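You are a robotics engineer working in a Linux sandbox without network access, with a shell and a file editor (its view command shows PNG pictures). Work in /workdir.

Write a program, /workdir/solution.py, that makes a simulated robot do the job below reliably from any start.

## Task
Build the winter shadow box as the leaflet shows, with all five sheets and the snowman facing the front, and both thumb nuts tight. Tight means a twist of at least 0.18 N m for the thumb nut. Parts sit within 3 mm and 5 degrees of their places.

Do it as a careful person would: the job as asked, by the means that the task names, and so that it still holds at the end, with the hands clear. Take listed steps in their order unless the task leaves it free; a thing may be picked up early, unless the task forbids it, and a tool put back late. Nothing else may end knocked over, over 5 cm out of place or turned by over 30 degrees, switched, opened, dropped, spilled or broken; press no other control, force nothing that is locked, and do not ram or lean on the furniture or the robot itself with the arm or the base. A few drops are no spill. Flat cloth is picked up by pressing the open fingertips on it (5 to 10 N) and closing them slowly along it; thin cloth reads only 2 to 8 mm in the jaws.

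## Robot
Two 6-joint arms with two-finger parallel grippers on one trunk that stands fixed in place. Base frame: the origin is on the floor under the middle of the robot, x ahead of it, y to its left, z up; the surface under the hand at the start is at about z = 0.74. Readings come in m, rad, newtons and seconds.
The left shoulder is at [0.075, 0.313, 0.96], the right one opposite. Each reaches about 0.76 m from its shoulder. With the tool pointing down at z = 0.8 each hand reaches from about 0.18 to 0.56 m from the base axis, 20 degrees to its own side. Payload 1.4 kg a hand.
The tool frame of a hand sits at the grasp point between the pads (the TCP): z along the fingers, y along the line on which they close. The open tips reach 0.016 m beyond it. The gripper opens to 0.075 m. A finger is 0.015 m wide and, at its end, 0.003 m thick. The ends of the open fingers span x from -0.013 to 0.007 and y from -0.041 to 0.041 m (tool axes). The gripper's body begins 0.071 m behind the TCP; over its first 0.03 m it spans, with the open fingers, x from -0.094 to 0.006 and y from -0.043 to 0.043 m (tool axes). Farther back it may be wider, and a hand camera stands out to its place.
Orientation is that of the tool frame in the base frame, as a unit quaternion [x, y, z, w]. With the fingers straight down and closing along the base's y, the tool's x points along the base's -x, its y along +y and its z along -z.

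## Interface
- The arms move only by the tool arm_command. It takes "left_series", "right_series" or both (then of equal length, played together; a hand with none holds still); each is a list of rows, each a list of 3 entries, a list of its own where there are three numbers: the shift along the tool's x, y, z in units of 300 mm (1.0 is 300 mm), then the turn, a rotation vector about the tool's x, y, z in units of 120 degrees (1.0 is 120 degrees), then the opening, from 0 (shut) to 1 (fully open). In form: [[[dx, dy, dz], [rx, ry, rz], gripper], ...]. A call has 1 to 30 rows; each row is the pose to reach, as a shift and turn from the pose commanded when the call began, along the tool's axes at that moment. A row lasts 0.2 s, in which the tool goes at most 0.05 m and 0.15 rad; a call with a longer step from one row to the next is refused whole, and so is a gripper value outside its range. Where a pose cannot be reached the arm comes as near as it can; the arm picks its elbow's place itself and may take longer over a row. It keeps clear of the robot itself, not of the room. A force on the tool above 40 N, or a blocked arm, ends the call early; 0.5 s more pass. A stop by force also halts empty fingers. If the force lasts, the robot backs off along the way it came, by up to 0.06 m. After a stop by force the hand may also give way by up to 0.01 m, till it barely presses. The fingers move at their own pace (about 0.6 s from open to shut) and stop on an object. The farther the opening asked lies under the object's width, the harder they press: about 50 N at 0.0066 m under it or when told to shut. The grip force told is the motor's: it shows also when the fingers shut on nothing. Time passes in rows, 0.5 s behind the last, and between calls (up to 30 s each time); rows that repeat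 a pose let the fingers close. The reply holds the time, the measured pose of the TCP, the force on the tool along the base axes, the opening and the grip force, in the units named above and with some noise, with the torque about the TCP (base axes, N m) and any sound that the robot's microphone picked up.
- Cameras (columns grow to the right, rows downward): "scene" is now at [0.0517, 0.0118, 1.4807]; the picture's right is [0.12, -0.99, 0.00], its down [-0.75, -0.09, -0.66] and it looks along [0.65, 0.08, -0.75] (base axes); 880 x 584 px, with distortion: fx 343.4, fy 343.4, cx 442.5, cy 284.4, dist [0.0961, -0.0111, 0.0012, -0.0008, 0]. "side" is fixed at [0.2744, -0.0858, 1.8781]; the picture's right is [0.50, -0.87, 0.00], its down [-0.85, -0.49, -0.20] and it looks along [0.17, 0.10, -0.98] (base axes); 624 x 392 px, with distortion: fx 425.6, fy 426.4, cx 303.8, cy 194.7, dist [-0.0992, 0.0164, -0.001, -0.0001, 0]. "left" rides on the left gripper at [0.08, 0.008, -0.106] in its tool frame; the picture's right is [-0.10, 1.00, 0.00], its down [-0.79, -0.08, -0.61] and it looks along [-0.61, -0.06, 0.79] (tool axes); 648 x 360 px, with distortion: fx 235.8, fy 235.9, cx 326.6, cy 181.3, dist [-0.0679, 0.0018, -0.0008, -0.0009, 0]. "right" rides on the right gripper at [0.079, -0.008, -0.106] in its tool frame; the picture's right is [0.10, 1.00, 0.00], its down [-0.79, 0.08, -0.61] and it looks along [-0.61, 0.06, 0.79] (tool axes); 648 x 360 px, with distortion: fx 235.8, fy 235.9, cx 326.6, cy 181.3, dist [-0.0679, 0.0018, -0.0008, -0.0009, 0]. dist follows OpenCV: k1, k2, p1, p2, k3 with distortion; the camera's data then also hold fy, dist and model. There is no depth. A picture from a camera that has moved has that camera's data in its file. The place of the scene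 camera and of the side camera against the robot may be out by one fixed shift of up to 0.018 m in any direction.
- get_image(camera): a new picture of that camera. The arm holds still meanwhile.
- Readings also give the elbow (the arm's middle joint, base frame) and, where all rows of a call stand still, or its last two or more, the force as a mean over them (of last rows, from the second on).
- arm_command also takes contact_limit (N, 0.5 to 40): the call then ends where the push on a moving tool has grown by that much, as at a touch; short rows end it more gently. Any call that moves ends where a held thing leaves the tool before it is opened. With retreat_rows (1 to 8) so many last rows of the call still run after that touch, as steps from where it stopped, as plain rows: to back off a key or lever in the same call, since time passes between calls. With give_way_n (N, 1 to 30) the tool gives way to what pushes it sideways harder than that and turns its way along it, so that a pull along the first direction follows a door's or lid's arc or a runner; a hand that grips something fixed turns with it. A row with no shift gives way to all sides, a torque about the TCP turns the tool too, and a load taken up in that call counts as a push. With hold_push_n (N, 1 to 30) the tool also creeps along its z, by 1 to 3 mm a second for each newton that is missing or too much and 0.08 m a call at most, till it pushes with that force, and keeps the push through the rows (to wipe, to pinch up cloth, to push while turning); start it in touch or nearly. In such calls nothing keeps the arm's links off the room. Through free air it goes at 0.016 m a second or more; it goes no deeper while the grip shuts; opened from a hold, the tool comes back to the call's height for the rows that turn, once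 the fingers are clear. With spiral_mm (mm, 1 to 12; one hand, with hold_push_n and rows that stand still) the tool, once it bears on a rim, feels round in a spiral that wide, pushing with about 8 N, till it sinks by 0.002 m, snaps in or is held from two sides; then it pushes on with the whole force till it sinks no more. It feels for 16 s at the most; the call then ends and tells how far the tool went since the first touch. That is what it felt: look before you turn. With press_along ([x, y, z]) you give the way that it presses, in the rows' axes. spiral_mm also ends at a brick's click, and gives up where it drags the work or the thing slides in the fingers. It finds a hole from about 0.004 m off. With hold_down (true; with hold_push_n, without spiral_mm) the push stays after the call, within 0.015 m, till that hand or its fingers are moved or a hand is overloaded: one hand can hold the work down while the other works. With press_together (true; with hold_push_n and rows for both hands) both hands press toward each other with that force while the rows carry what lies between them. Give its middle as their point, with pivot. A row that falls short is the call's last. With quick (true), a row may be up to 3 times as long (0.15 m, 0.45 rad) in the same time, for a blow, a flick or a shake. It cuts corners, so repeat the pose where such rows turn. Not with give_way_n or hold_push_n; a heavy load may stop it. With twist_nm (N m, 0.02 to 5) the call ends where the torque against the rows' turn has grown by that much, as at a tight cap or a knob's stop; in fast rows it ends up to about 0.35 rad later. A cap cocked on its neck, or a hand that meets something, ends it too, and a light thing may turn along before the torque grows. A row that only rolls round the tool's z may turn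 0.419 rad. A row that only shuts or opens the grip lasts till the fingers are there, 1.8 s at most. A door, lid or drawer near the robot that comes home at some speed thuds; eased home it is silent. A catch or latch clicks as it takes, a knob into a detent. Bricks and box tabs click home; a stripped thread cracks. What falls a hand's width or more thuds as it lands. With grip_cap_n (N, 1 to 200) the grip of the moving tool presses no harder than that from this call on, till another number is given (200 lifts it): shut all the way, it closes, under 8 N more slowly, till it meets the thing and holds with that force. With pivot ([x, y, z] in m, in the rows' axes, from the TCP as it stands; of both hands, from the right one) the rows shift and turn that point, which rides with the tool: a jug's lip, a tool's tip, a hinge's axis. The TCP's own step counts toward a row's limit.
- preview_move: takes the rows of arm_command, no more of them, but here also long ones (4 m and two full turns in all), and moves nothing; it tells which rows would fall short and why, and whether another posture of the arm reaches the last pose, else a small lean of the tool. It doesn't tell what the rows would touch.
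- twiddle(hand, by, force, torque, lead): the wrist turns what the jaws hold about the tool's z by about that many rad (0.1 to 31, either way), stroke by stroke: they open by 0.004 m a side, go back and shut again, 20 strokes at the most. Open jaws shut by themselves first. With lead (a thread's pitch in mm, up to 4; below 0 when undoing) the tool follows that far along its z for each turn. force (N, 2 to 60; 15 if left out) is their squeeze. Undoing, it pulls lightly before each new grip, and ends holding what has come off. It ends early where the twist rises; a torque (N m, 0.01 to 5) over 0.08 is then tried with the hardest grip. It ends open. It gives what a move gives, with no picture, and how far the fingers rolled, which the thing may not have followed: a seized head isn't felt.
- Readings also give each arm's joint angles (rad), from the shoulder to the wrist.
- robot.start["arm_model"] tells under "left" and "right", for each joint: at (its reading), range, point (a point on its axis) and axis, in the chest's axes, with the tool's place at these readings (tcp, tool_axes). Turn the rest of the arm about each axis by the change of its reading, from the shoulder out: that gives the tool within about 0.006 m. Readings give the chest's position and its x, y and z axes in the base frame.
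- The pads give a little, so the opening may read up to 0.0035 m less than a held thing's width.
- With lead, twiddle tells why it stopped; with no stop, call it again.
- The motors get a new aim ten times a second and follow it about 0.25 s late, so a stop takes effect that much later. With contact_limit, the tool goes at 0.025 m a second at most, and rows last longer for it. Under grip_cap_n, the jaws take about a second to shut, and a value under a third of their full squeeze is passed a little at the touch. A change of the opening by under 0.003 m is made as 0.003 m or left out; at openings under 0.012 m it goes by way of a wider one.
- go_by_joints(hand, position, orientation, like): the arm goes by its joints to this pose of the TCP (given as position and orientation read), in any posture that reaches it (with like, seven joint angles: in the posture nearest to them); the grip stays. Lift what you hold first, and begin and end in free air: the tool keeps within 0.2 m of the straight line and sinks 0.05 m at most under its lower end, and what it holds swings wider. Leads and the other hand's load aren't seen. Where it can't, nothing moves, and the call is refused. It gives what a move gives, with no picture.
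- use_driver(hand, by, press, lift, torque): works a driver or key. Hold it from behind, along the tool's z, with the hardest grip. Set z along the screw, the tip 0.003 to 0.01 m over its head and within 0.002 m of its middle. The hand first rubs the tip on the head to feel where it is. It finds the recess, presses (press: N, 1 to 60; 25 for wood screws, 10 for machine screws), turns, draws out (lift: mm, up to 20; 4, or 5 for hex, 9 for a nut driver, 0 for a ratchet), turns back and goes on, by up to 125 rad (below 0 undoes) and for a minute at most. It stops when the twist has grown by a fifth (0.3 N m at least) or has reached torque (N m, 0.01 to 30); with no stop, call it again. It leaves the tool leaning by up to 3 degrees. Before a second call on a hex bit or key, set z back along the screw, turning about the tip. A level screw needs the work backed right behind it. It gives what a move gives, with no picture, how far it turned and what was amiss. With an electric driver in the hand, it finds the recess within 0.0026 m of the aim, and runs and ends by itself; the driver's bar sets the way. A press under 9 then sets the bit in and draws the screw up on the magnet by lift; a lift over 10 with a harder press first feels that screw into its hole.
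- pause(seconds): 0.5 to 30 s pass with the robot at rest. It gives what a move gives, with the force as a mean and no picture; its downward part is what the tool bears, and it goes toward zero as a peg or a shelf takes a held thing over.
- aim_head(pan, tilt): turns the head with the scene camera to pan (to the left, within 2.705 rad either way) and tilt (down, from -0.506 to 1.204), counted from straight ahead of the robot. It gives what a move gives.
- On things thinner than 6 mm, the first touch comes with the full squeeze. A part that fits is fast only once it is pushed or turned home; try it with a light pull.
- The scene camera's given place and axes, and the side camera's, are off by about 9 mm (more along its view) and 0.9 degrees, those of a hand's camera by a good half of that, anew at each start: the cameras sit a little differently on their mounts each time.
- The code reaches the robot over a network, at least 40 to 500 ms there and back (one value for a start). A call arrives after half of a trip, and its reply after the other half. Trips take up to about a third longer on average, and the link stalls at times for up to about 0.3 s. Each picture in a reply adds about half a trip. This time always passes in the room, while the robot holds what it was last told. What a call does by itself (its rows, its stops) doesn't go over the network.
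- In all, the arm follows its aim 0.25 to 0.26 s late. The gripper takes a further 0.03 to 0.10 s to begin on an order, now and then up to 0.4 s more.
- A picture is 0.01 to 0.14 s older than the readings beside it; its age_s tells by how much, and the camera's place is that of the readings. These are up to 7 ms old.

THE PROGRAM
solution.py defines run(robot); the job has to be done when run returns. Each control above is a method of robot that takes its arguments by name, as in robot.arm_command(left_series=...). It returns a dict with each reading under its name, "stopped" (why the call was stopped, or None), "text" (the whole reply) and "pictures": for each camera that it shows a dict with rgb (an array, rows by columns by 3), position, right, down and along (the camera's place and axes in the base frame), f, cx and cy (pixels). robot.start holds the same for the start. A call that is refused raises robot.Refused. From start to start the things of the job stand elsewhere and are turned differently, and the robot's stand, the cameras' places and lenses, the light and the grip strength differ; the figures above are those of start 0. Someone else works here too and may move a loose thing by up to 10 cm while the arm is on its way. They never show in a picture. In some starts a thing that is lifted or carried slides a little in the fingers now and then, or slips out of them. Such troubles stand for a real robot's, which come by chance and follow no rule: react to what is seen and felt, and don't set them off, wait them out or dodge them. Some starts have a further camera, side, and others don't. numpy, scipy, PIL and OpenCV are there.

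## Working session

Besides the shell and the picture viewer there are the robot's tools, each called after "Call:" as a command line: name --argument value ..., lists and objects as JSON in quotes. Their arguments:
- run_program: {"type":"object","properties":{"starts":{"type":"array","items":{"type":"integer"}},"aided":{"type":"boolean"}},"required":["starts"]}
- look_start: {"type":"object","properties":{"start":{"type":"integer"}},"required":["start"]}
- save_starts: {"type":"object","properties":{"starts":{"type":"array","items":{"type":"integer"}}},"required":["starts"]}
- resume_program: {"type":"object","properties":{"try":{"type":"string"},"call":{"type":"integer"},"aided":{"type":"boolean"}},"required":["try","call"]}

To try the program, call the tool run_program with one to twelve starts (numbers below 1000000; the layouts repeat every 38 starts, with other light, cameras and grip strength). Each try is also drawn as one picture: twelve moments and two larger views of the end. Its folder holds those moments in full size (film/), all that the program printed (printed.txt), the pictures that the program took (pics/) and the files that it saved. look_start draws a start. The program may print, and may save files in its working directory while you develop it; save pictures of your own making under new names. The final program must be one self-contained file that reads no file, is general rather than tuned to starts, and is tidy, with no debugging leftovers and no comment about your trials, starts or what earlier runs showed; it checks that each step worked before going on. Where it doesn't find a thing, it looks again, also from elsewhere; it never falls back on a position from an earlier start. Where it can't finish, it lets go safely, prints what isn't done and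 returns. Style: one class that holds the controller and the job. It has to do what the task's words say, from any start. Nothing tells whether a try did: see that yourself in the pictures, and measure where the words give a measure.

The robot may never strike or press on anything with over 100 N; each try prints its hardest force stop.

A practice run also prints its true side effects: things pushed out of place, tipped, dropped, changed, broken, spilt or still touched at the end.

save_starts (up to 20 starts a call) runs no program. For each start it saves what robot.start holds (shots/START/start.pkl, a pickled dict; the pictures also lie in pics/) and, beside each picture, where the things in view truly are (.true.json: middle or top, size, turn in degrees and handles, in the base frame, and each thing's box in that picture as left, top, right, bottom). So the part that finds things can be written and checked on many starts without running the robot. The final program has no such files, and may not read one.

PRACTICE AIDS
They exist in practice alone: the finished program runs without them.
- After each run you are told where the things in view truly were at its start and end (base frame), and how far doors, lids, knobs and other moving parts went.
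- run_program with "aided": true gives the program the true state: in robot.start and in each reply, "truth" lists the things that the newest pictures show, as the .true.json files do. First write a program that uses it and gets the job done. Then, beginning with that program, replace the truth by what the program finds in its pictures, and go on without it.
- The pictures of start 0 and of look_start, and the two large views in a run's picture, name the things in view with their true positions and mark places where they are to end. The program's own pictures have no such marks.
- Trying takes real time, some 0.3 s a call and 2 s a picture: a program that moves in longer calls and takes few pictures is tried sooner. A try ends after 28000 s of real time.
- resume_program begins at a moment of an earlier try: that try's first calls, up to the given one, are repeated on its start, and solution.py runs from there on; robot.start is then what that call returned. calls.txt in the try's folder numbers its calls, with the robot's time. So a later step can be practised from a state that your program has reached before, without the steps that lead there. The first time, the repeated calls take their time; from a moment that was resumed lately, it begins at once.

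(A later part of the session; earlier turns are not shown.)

View /workdir/runs/006_start0/film.png

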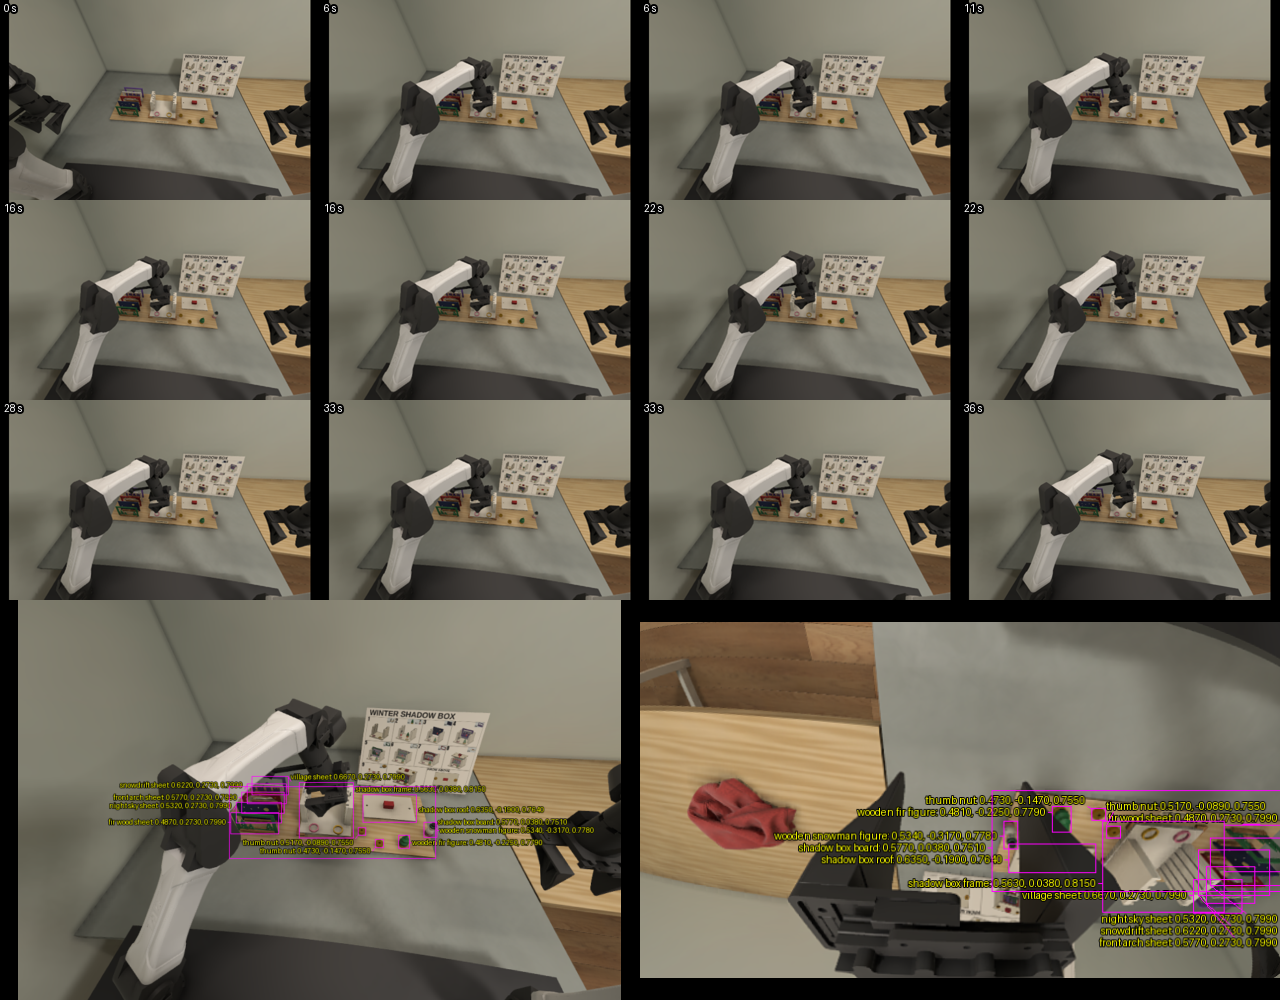

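```bash
cd /workdir; sed -i 's/band=(UP+DN)\/2/band=(UP+DN)\/2*np.array([1,1,-1,-1,1,1])/; s/for mode in (.A.,.B.,.C.)/for mode in ("B","C")/; s/for k in range(8):/for k in range(5):/; s/np.linspace(2.2,0.6,14)/np.linspace(1.9,0.8,14)/' e4.py; cat k2.py c2.py e4.py > solution.py
```

```text
(no output)
```

Call:
run_program --starts '[0]' --aided true

```text
start 0: the program ran to its end; ended at 242 s after 114 calls; force stops 0; side effects: none; picture: runs/007_start0/film.png
truly, at the start (base frame, m): night sky sheet middle [0.532, 0.273, 0.799], turned -90.0 degrees; village sheet middle [0.667, 0.273, 0.799], turned -90.0 degrees; fir wood sheet middle [0.487, 0.273, 0.799], turned -90.0 degrees; snowdrift sheet middle [0.622, 0.273, 0.799], turned -90.0 degrees; front arch sheet middle [0.577, 0.273, 0.799], turned -90.0 degrees; shadow box roof middle [0.635, -0.19, 0.764], turned -90.0 degrees; wooden snowman figure middle [0.534, -0.317, 0.778], turned -35.0 degrees; wooden fir figure middle [0.481, -0.225, 0.779], turned 16.0 degrees; thumb nut middle [0.517, -0.089, 0.755], turned -142.0 degrees; thumb nut middle [0.473, -0.147, 0.755], turned -92.0 degrees
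truly, at the end (base frame, m): night sky sheet middle [0.382, 0.271, 0.799], turned -91.0 degrees; village sheet middle [0.517, 0.267, 0.799], turned -91.0 degrees; fir wood sheet middle [0.337, 0.271, 0.799], turned -91.0 degrees; snowdrift sheet middle [0.472, 0.268, 0.799], turned -91.0 degrees; front arch sheet middle [0.427, 0.269, 0.799], turned -91.0 degrees; shadow box roof middle [0.485, -0.192, 0.764], turned -90.0 degrees; wooden snowman figure middle [0.385, -0.319, 0.778], turned -34.0 degrees; wooden fir figure middle [0.331, -0.227, 0.779], turned 16.0 degrees; thumb nut middle [0.366, -0.091, 0.755], turned -142.0 degrees; thumb nut middle [0.322, -0.149, 0.755], turned -92.0 degrees; shadow box frame middle [0.407, 0.036, 0.815], turned -91.0 degrees; shadow box board middle [0.422, 0.036, 0.751], turned -91.0 degrees
-7.   2.2  3.2]
right C [1.8 2.5 1.4] [-2.  -0.5 -3.6] [ 0.7  0.5 -1.3] [ 0.5 -0.  -1.1] [-0.1  0.1 -0. ] [ 1.1  4.5 -4.3  1.2  0.2  1.1]
right C [-1.2  1.4 -0.9] [ 0.5  0.9 -0.9] [-0.9 -1.3 -0.9] [ 0.3 -0.2 -2. ] [-0.   0.   0.1] [ 0.3  1.6  5.8 -5.   0.2 -1.7]
right C [-2.9 -2.   3.7] [-1.4 -1.7 -2.3] [ 0.8 -0.6 -2.2] [ 0.9 -0.1 -2.1] [-0.1  0.  -0.1] [-0.4  3.7 -0.3 -2.9  2.2  0.6]
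right C [ 0.7  0.3 -2.5] [-0.2 -1.1 -1.2] [ 0.  -0.2 -1.2] [ 0.3 -0.2 -0.5] [ 0.   0.  -0.1] [ 0.2  0.5 -0.9 -0.2  0.2  2.2]
right C [-5.4 -1.6  0.9] [-1.6 -0.  -0.5] [ 1.3 -0.   0.6] [1.3 0.3 0.6] [ 0.  -0.2  0. ] [ 0.4  3.6 -9.2  2.   2.2  0.4]
     shadow box frame [0.565, 0.038, 0.816] -90.0 1
     shadow box board [0.577, 0.038, 0.751] -90.0 0
[-5.1  0.2  4.7  0.3  0.4 -0. ] [-3.1 -2.5 -0.3 -0.1  0.5 -0.1]
0.0227 0.0224
[13.6 -9.6 12.2 -3.2 -2.8  0.6] [15.   0.8  5.3  1.2 -3.1 -0.5] [6.1, -2.0, -0.9] [8.9, 3.0, -3.5]
     shadow box frame [0.558, 0.037, 0.818] -90.0 2
     shadow box board [0.575, 0.038, 0.751] -90.0 0
[ 13.3 -10.1  11.7  -3.4  -2.9   0.2] [13.9  0.7  4.6  1.2 -2.3 -0.9] [6.8, -1.2, -1.4] [8.0, 2.8, -3.6]
     shadow box frame [0.532, 0.037, 0.817] -91.0 2
     shadow box board [0.549, 0.037, 0.751] -91.0 0
[ 13.5 -11.1  11.3  -3.5  -3.1   0. ] [13.6  0.   4.6  1.2 -2.4 -1.2] [5.7, -1.1, -1.5] [7.0, 2.4, -4.1]
     shadow box frame [0.508, 0.036, 0.817] -91.0 2
     shadow box board [0.524, 0.036, 0.751] -91.0 0
[ 13.1 -11.4  10.9  -3.5  -2.8   0. ] [13.3 -0.2  4.3  1.2 -2.4 -1.2] [4.6, -1.2, -1.8] [8.0, 1.4, -3.0]
     shadow box frame [0.483, 0.036, 0.817] -91.0 2
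     shadow box board [0.499, 0.036, 0.751] -91.0 0
[ 13.4 -11.9  11.7  -3.3  -2.9  -0. ] [13.9 -0.5  4.6  1.4 -2.5 -1.3] [4.1, 0.0, -0.8] [8.8, 2.3, -4.5]
     shadow box frame [0.458, 0.036, 0.818] -91.0 2
     shadow box board [0.475, 0.036, 0.751] -91.0 0
[ 12.6 -11.9  11.1  -3.4  -2.7   0.2] [13.7  0.   4.3  1.4 -2.3 -1.2] [4.2, -1.8, -1.6] [8.6, 2.5, -4.4]
     shadow box frame [0.433, 0.037, 0.817] -91.0 2
     shadow box board [0.449, 0.036, 0.751] -91.0 0
[  9.9 -12.9  10.1  -3.6  -2.1   0.1] [11.4 -1.2  4.   1.1 -1.9 -1.4] [6.3, -1.3, -2.0] [6.9, 2.6, -4.2]
     shadow box frame [0.406, 0.036, 0.817] -91.0 1
     shadow box board [0.422, 0.036, 0.751] -91.0 0
[ 1.  -0.1  0.9 -0.2 -0.1 -0.1] [ 1.8 -2.1 -0.4 -0.1  0.  -0.4] [2.1, 2.0, -6.5] [-1.6, -0.6, 0.9]
     shadow box frame [0.406, 0.036, 0.817] -91.0 1
     shadow box board [0.422, 0.036, 0.751] -91.0 0
!! , tilt: [0.12, 0.85]
```

```bash
cd /workdir; cat runs/007_start0/printed.txt | cut -c1-200
```

```text
left B [-0.4  0.4 -0.2] [-0.9  1.7 -1.1] [ 3.2 -2.   3.8] [ 0.3  0.6 -0.1] [0.1 0.  0.1] [-0.5 -1.   1.2 -0.9  2.6 -1.9]
left B [ 2.6 -0.4  4. ] [0.8 0.  3.1] [ 1.7 -1.  -0.4] [ 0.7 -1.5 -0.9] [-0.1 -0.  -0. ] [ 0.6  5.6 -6.9 -1.8 -0.3  1.6]
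left B [-1.8 -0.3 -0.8] [ 0.6 -1.  -0.5] [ 1.1 -0.5 -0.6] [-1.5  0.1 -3.5] [ 0.2  0.5 -0.1] [ 2.1  3.3  8.  -2.9  3.   0.8]
left B [-2.7  0.1  3.5] [-0.7 -0.1 -3.8] [-0.1 -0.2 -0.3] [ 0.3 -1.   1.8] [-0.  -0.2  0. ] [  2.    1.5 -11.3   4.6   2.2   0.3]
left B [ 1.7 -3.   1. ] [ 1.  -0.9 -1.2] [ 0.5  0.6 -0.2] [-0.9  1.1  0. ] [0.2 0.3 0.1] [-1.2  2.4 -2.7  7.6  1.3 -0.8]
left C [-3.2  2.1  1.6] [ 0.2  0.  -0.9] [-0.2 -1.4  0.2] [-0.5  0.4 -0.1] [0.1 0.  0.2] [-1.7 -0.1 -1.2  3.1 -0.5  0.6]
left C [-2.6  4.4 -2.5] [ 0.4  0.9 -3.4] [-0.2  0.8 -3.1] [-0.4 -0.2 -1.2] [ 0.1  0.2 -0. ] [-0.5  1.8  1.3 -0.7 -0.1 -1. ]
left C [ 0.7 -1.4  1.4] [ 0.3 -1.2  0.1] [-3.3  0.9 -5.4] [ 0.6 -0.5 -0.2] [-0.  -0.3 -0.1] [ 0.8  0.6  2.4 -4.4  1.7 -1.3]
left C [ 5.  -3.2  1.9] [ 0.4 -1.  -0.9] [-0.1 -0.8 -1.4] [-2.4  1.6 -6.2] [0.6 1.  0.2] [-0.7  5.3 17.3 -1.2 -0.2  3.1]
left C [ 0.1  0.5 -0.1] [ 0.1 -0.5 -1.5] [-1.   0.6 -4.5] [ 0.7 -1.   0.8] [-0.2 -0.4  0.1] [-0.1 -0.5 -0.  -4.5  1.  -0. ]
right B [-1.5  0.3 -1.9] [-1.   0.   0.2] [-0.1 -0.7  0.1] [ 1.2 -0.5  1.6] [ 0.  -0.3 -0.1] [-0.1 -0.6 -7.6  2.6  2.2  1.9]
right B [ 0.8 -1.1  0.5] [-0.5 -0.4 -0.1] [-0.2 -0.3 -0. ] [ 1.4  0.  -0.1] [ 0.1 -0.2 -0.1] [-0.2  1.   0.1 -3.7  0.2 -0.2]
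right B [ 1.3  1.7 -2.5] [-0.2  0.7  0.7] [-1.7 -0.2 -2. ] [-0.9  0.  -1.4] [-0.1  0.2 -0. ] [ 0.4  0.3  5.1 -2.1  0.2  0.4]
right B [-4.3 -2.4 -3.5] [ 1.6  0.4 -1.2] [ 1.  -0.1 -0.9] [ 0.5 -0.5 -0.7] [ 0.   0.1 -0.1] [-1.7  2.8 -2.5  1.1  0.2  0.3]
right B [-0.8 -0.5  2.1] [-0.2 -0.5 -0.4] [ 0.9 -0.6 -0.1] [ 1.9  0.8 -0.3] [ 0.1 -0.3 -0.2] [ 0.2  0.  -2.6 -7.   2.2  3.2]
right C [1.8 2.5 1.4] [-2.  -0.5 -3.6] [ 0.7  0.5 -1.3] [ 0.5 -0.  -1.1] [-0.1  0.1 -0. ] [ 1.1  4.5 -4.3  1.2  0.2  1.1]
right C [-1.2  1.4 -0.9] [ 0.5  0.9 -0.9] [-0.9 -1.3 -0.9] [ 0.3 -0.2 -2. ] [-0.   0.   0.1] [ 0.3  1.6  5.8 -5.   0.2 -1.7]
right C [-2.9 -2.   3.7] [-1.4 -1.7 -2.3] [ 0.8 -0.6 -2.2] [ 0.9 -0.1 -2.1] [-0.1  0.  -0.1] [-0.4  3.7 -0.3 -2.9  2.2  0.6]
right C [ 0.7  0.3 -2.5] [-0.2 -1.1 -1.2] [ 0.  -0.2 -1.2] [ 0.3 -0.2 -0.5] [ 0.   0.  -0.1] [ 0.2  0.5 -0.9 -0.2  0.2  2.2]
right C [-5.4 -1.6  0.9] [-1.6 -0.  -0.5] [ 1.3 -0.   0.6] [1.3 0.3 0.6] [ 0.  -0.2  0. ] [ 0.4  3.6 -9.2  2.   2.2  0.4]
     shadow box frame [0.565, 0.038, 0.816] -90.0 1
     shadow box board [0.577, 0.038, 0.751] -90.0 0
[-5.1  0.2  4.7  0.3  0.4 -0. ] [-3.1 -2.5 -0.3 -0.1  0.5 -0.1]
0.0227 0.0224
[13.6 -9.6 12.2 -3.2 -2.8  0.6] [15.   0.8  5.3  1.2 -3.1 -0.5] [6.1, -2.0, -0.9] [8.9, 3.0, -3.5]
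     shadow box frame [0.558, 0.037, 0.818] -90.0 2
     shadow box board [0.575, 0.038, 0.751] -90.0 0
[ 13.3 -10.1  11.7  -3.4  -2.9   0.2] [13.9  0.7  4.6  1.2 -2.3 -0.9] [6.8, -1.2, -1.4] [8.0, 2.8, -3.6]
     shadow box frame [0.532, 0.037, 0.817] -91.0 2
     shadow box board [0.549, 0.037, 0.751] -91.0 0
[ 13.5 -11.1  11.3  -3.5  -3.1   0. ] [13.6  0.   4.6  1.2 -2.4 -1.2] [5.7, -1.1, -1.5] [7.0, 2.4, -4.1]
     shadow box frame [0.508, 0.036, 0.817] -91.0 2
     shadow box board [0.524, 0.036, 0.751] -91.0 0
[ 13.1 -11.4  10.9  -3.5  -2.8   0. ] [13.3 -0.2  4.3  1.2 -2.4 -1.2] [4.6, -1.2, -1.8] [8.0, 1.4, -3.0]
     shadow box frame [0.483, 0.036, 0.817] -91.0 2
     shadow box board [0.499, 0.036, 0.751] -91.0 0
[ 13.4 -11.9  11.7  -3.3  -2.9  -0. ] [13.9 -0.5  4.6  1.4 -2.5 -1.3] [4.1, 0.0, -0.8] [8.8, 2.3, -4.5]
     shadow box frame [0.458, 0.036, 0.818] -91.0 2
     shadow box board [0.475, 0.036, 0.751] -91.0 0
[ 12.6 -11.9  11.1  -3.4  -2.7   0.2] [13.7  0.   4.3  1.4 -2.3 -1.2] [4.2, -1.8, -1.6] [8.6, 2.5, -4.4]
     shadow box frame [0.433, 0.037, 0.817] -91.0 2
     shadow box board [0.449, 0.036, 0.751] -91.0 0
[  9.9 -12.9  10.1  -3.6  -2.1   0.1] [11.4 -1.2  4.   1.1 -1.9 -1.4] [6.3, -1.3, -2.0] [6.9, 2.6, -4.2]
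     shadow box frame [0.406, 0.036, 0.817] -91.0 1
     shadow box board [0.422, 0.036, 0.751] -91.0 0
[ 1.  -0.1  0.9 -0.2 -0.1 -0.1] [ 1.8 -2.1 -0.4 -0.1  0.  -0.4] [2.1, 2.0, -6.5] [-1.6, -0.6, 0.9]
     shadow box frame [0.406, 0.036, 0.817] -91.0 1
     shadow box board [0.422, 0.036, 0.751] -91.0 0
!! , tilt: [0.12, 0.85]
```

View /workdir/runs/007_start0/film.png

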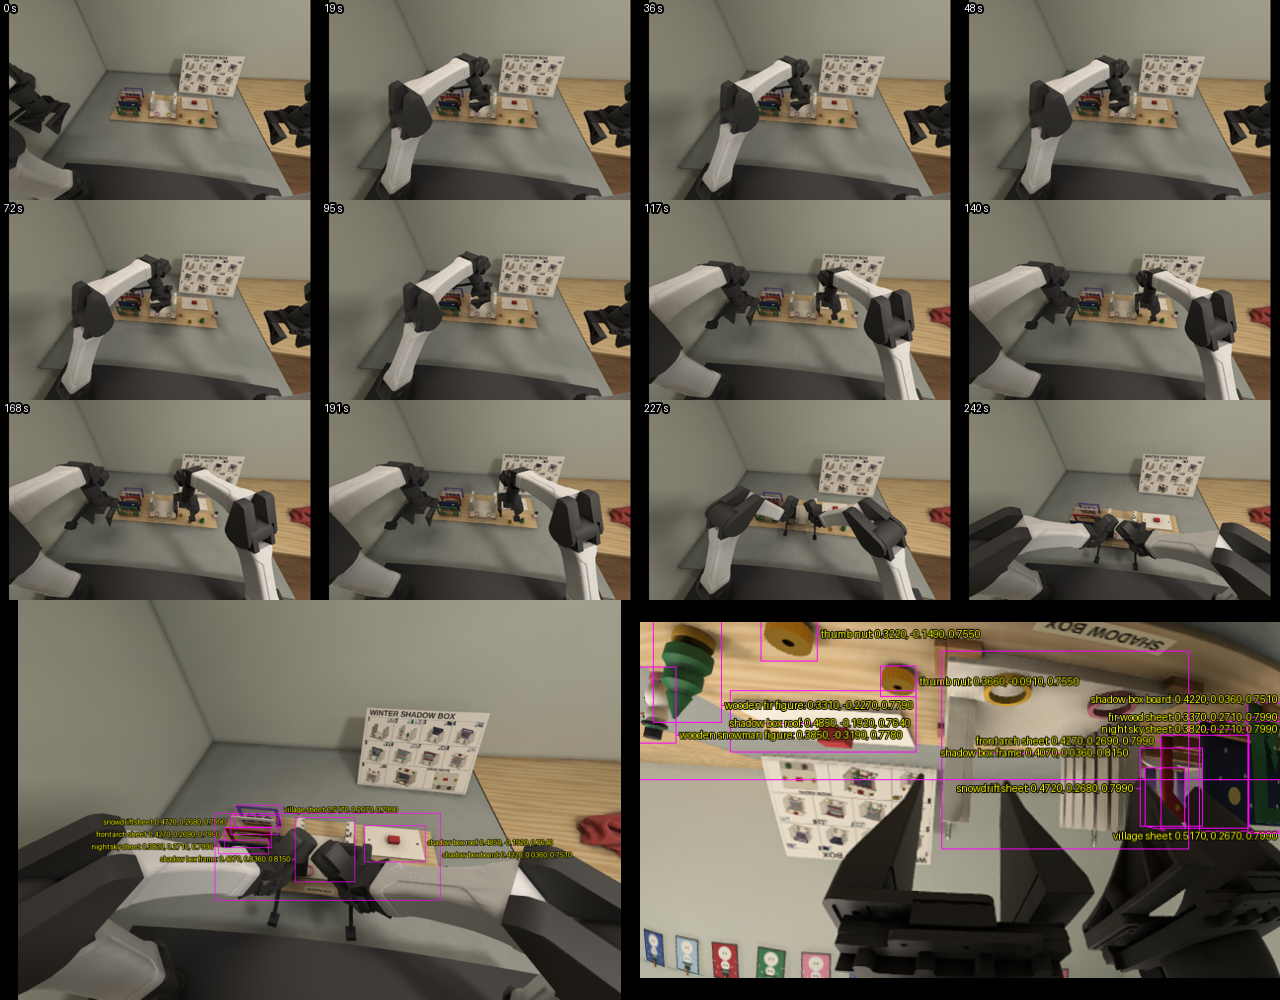

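```bash
cd /workdir; sed -i "s/if s.read\['stopped'\] or 'short' in s.read\['text'\]: print('!!',s.read\['text'\].split('head pan')\[1\])/extra=[l for l in s.read['text'].split('\\\\n') if l.split(':')[0] not in s.read or len(l)>120]\n        if extra: print('!!',extra)/" c2.py; grep -n "extra" c2.py; cat >> c2.py <<'E'
    def view(s,h,X,yaw,pitch,dist,off=20):
        R=aim(yaw,pitch); d=R@np.array([-math.sin(math.radians(off)),0,math.cos(math.radians(off))])
        return pose(np.array(X)-dist*d-R@np.array([0.08,0.008*SIDE[h],-0.106]),R)
    def reach(s,h,T): return all(slack(inverse(h,t))>0.03 for t in s.line(h,T))
E
cat > e5.py <<'E'
def run(robot):
    c=C(robot); np.set_printoptions(precision=3,suppress=True,linewidth=200); rng=np.random.default_rng(0)
    tr={t['name']:np.array(t['centre']) for t in robot.start['truth']}
    f=tr['night sky sheet']+[0.031,-0.235,0]
    def go(h,T,tag):
        if not c.reach(h,T): print('skip',tag,T[:3,3]); return
        c.move(h,T,hold=1); c.pic(h,tag)
    for h in SIDE:
        c.move(h,pose([0.25,0.3*SIDE[h],0.9],aim(0,0)))
        for w in (0.075,0.05,0.025,0.01,0.0,0.04): c.grip(h,w); c.pic(h,'jaw')
        c.grip(h,0.075)
        c.move(h,pose([0.28,0.33*SIDE[h],0.97],aim(0,0)))
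    for h in SIDE:
        s=SIDE[h]; n=0
        while n<22:
            X=f+[rng.uniform(-.05,.05),rng.uniform(-.08,.08),0.02]
            T=c.view(h,X,-s*rng.uniform(-10,90),rng.uniform(0,60),rng.uniform(0.13,0.27),rng.uniform(15,30))
            cam=T@np.array([0.08,0,-0.106,1])
            if T[2,3]<0.915 or cam[2]<0.92 or not c.reach(h,T): continue
            go(h,T,'frame'); n+=1
        c.move(h,pose([0.4,0.25*s,0.97],aim(0,20)))
        if h=='left':
            for yaw,pitch,d in ((0,30,0.25),(0,50,0.22),(-30,30,0.22),(-60,20,0.2),(20,30,0.2)):
                T=c.view(h,tr['front arch sheet'],yaw,pitch,d)
                if T[2,3]>0.87: go(h,T,'rack')
        else:
            for nm,views in (('shadow box roof',((0,30,0.2),(30,45,0.18),(-20,35,0.22))),('wooden snowman figure',((0,0,0.17),(0,35,0.14),(40,35,0.14),(-40,35,0.14),(-80,20,0.15),(90,20,0.15))),('wooden fir figure',((0,35,0.14),(40,40,0.14))),('thumb nut',((0,0,0.2),(30,20,0.19)))):
                for yaw,pitch,d in views:
                    T=c.view(h,tr[nm],yaw,pitch,d,25)
                    if T[2,3]>0.823 or (nm[-4:]=='roof' and T[2,3]>0.8): go(h,T,nm)
                    else: T[2,3]=0.826; go(h,T,nm)
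        c.move(h,pose([0.28,0.33*s,0.97],aim(0,0)))
    c.pic('scene')
    c.dump()
E
cat k2.py c2.py e5.py > solution.py
```

```text
18:        extra=[l for l in s.read['text'].split('\n') if l.split(':')[0] not in s.read or len(l)>120]
19:        if extra: print('!!',extra)
```

Call:
run_program --starts '[2,19]' --aided true

```text
start 2: the program ran to its end; ended at 226 s after 158 calls; force stops 0; side effects: none; picture: runs/008_start2/film.png
truly, at the start (base frame, m): night sky sheet middle [0.482, 0.223, 0.799], turned -90.0 degrees; village sheet middle [0.617, 0.223, 0.799], turned -90.0 degrees; fir wood sheet middle [0.437, 0.223, 0.799], turned -90.0 degrees; snowdrift sheet middle [0.572, 0.223, 0.799], turned -90.0 degrees; front arch sheet middle [0.527, 0.223, 0.799], turned -90.0 degrees; shadow box roof middle [0.61, -0.267, 0.764], turned 77.0 degrees; wooden snowman figure middle [0.413, -0.155, 0.778], turned 6.0 degrees; wooden fir figure middle [0.486, -0.223, 0.779], turned -143.0 degrees; thumb nut middle [0.472, -0.152, 0.755], turned 90.0 degrees; thumb nut middle [0.437, -0.212, 0.755], turned 90.0 degrees; shadow box frame middle [0.513, -0.012, 0.815], turned -90.0 degrees; shadow box board middle [0.527, -0.012, 0.751], turned -90.0 degrees
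truly, at the end (base frame, m): night sky sheet middle [0.482, 0.223, 0.799], turned -90.0 degrees; village sheet middle [0.617, 0.223, 0.799], turned -90.0 degrees; fir wood sheet middle [0.437, 0.223, 0.799], turned -90.0 degrees; snowdrift sheet middle [0.572, 0.223, 0.799], turned -90.0 degrees; front arch sheet middle [0.527, 0.223, 0.799], turned -90.0 degrees; shadow box roof middle [0.61, -0.267, 0.764], turned 77.0 degrees; wooden snowman figure middle [0.462, -0.176, 0.761], turned 76.0 degrees; wooden fir figure middle [0.486, -0.223, 0.779], turned -143.0 degrees; thumb nut middle [0.472, -0.152, 0.755], turned 90.0 degrees; thumb nut middle [0.437, -0.212, 0.755], turned 90.0 degrees; shadow box frame middle [0.513, -0.011, 0.815], turned -90.0 degrees

start 19: the program ran to its end; ended at 202 s after 156 calls; force stops 0; side effects: none; picture: runs/008_start19/film.png
truly, at the start (base frame, m): night sky sheet middle [0.482, 0.273, 0.799], turned -90.0 degrees; village sheet middle [0.617, 0.273, 0.799], turned -90.0 degrees; fir wood sheet middle [0.437, 0.273, 0.799], turned -90.0 degrees; snowdrift sheet middle [0.572, 0.273, 0.799], turned -90.0 degrees; front arch sheet middle [0.527, 0.273, 0.799], turned -90.0 degrees; shadow box roof middle [0.585, -0.19, 0.764], turned -90.0 degrees; wooden snowman figure middle [0.54, -0.314, 0.778], turned 72.0 degrees; wooden fir figure middle [0.47, -0.259, 0.779], turned -111.0 degrees; thumb nut middle [0.472, -0.102, 0.755], turned 90.0 degrees; thumb nut middle [0.437, -0.162, 0.755], turned 90.0 degrees
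truly, at the end (base frame, m): night sky sheet middle [0.482, 0.273, 0.799], turned -90.0 degrees; village sheet middle [0.617, 0.273, 0.799], turned -90.0 degrees; fir wood sheet middle [0.437, 0.273, 0.799], turned -90.0 degrees; snowdrift sheet middle [0.572, 0.273, 0.799], turned -90.0 degrees; front arch sheet middle [0.527, 0.273, 0.799], turned -90.0 degrees; shadow box roof middle [0.585, -0.19, 0.764], turned -90.0 degrees; wooden snowman figure middle [0.54, -0.378, 0.752], turned -14.0 degrees; wooden fir figure middle [0.452, -0.212, 0.762], turned -171.0 degrees; thumb nut middle [0.472, -0.102, 0.755], turned 90.0 degrees; thumb nut middle [0.499, -0.138, 0.755], turned 91.0 degrees; shadow box frame middle [0.513, 0.038, 0.815], turned -90.0 degrees; shadow box board middle [0.527, 0.038, 0.751], turned -90.0 degrees
skip wooden snowman figure [ 0.548 -0.306  0.826]
```

```bash
cd /workdir; cat runs/008_start2/printed.txt | cut -c1-300; python3 - <<'E'
from common import *
st,rec,_=pickle.load(open('runs/008_start2/rec.pkl','rb'))
print([(i,t,c) for i,(t,c,r,_) in enumerate(rec)])
ims=[r['pictures'][c]['rgb'][::-1,::-1] for t,c,r,_ in rec if c!='scene']
save('a',grid(ims[0:6]+ims[12:21],3)); save('b',grid(ims[-15:],3))
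E
```

```text
[(0, 'jaw', 'left'), (1, 'jaw', 'left'), (2, 'jaw', 'left'), (3, 'jaw', 'left'), (4, 'jaw', 'left'), (5, 'jaw', 'left'), (6, 'jaw', 'right'), (7, 'jaw', 'right'), (8, 'jaw', 'right'), (9, 'jaw', 'right'), (10, 'jaw', 'right'), (11, 'jaw', 'right'), (12, 'frame', 'left'), (13, 'frame', 'left'), (14, 'frame', 'left'), (15, 'frame', 'left'), (16, 'frame', 'left'), (17, 'frame', 'left'), (18, 'frame', 'left'), (19, 'frame', 'left'), (20, 'frame', 'left'), (21, 'frame', 'left'), (22, 'frame', 'left'), (23, 'frame', 'left'), (24, 'frame', 'left'), (25, 'frame', 'left'), (26, 'frame', 'left'), (27, 'frame', 'left'), (28, 'frame', 'left'), (29, 'frame', 'left'), (30, 'frame', 'left'), (31, 'frame', 'left'), (32, 'frame', 'left'), (33, 'frame', 'left'), (34, 'rack', 'left'), (35, 'rack', 'left'), (36, 'rack', 'left'), (37, 'rack', 'left'), (38, 'frame', 'right'), (39, 'frame', 'right'), (40, 'frame', 'right'), (41, 'frame', 'right'), (42, 'frame', 'right'), (43, 'frame', 'right'), (44, 'frame', 'right'), (45, 'frame', 'right'), (46, 'frame', 'right'), (47, 'frame', 'right'), (48, 'frame', 'right'), (49, 'frame', 'right'), (50, 'frame', 'right'), (51, 'frame', 'right'), (52, 'frame', 'right'), (53, 'frame', 'right'), (54, 'frame', 'right'), (55, 'frame', 'right'), (56, 'frame', 'right'), (57, 'frame', 'right'), (58, 'frame', 'right'), (59, 'frame', 'right'), (60, 'shadow box roof', 'right'), (61, 'shadow box roof', 'right'), (62, 'shadow box roof', 'right'), (63, 'wooden snowman figure', 'right'), (64, 'wooden snowman figure', 'right'), (65, 'wooden snowman figure', 'right'), (66, 'wooden snowman figure', 'right'), (67, 'wooden snowman figure', 'right'), (68, 'wooden snowman figure', 'right'), (69, 'wooden fir figure', 'right'), (70, 'wooden fir figure', 'right'), (71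, 'thumb nut', 'right'), (72, 'thumb nut', 'right'), (73, '', 'scene')]
```

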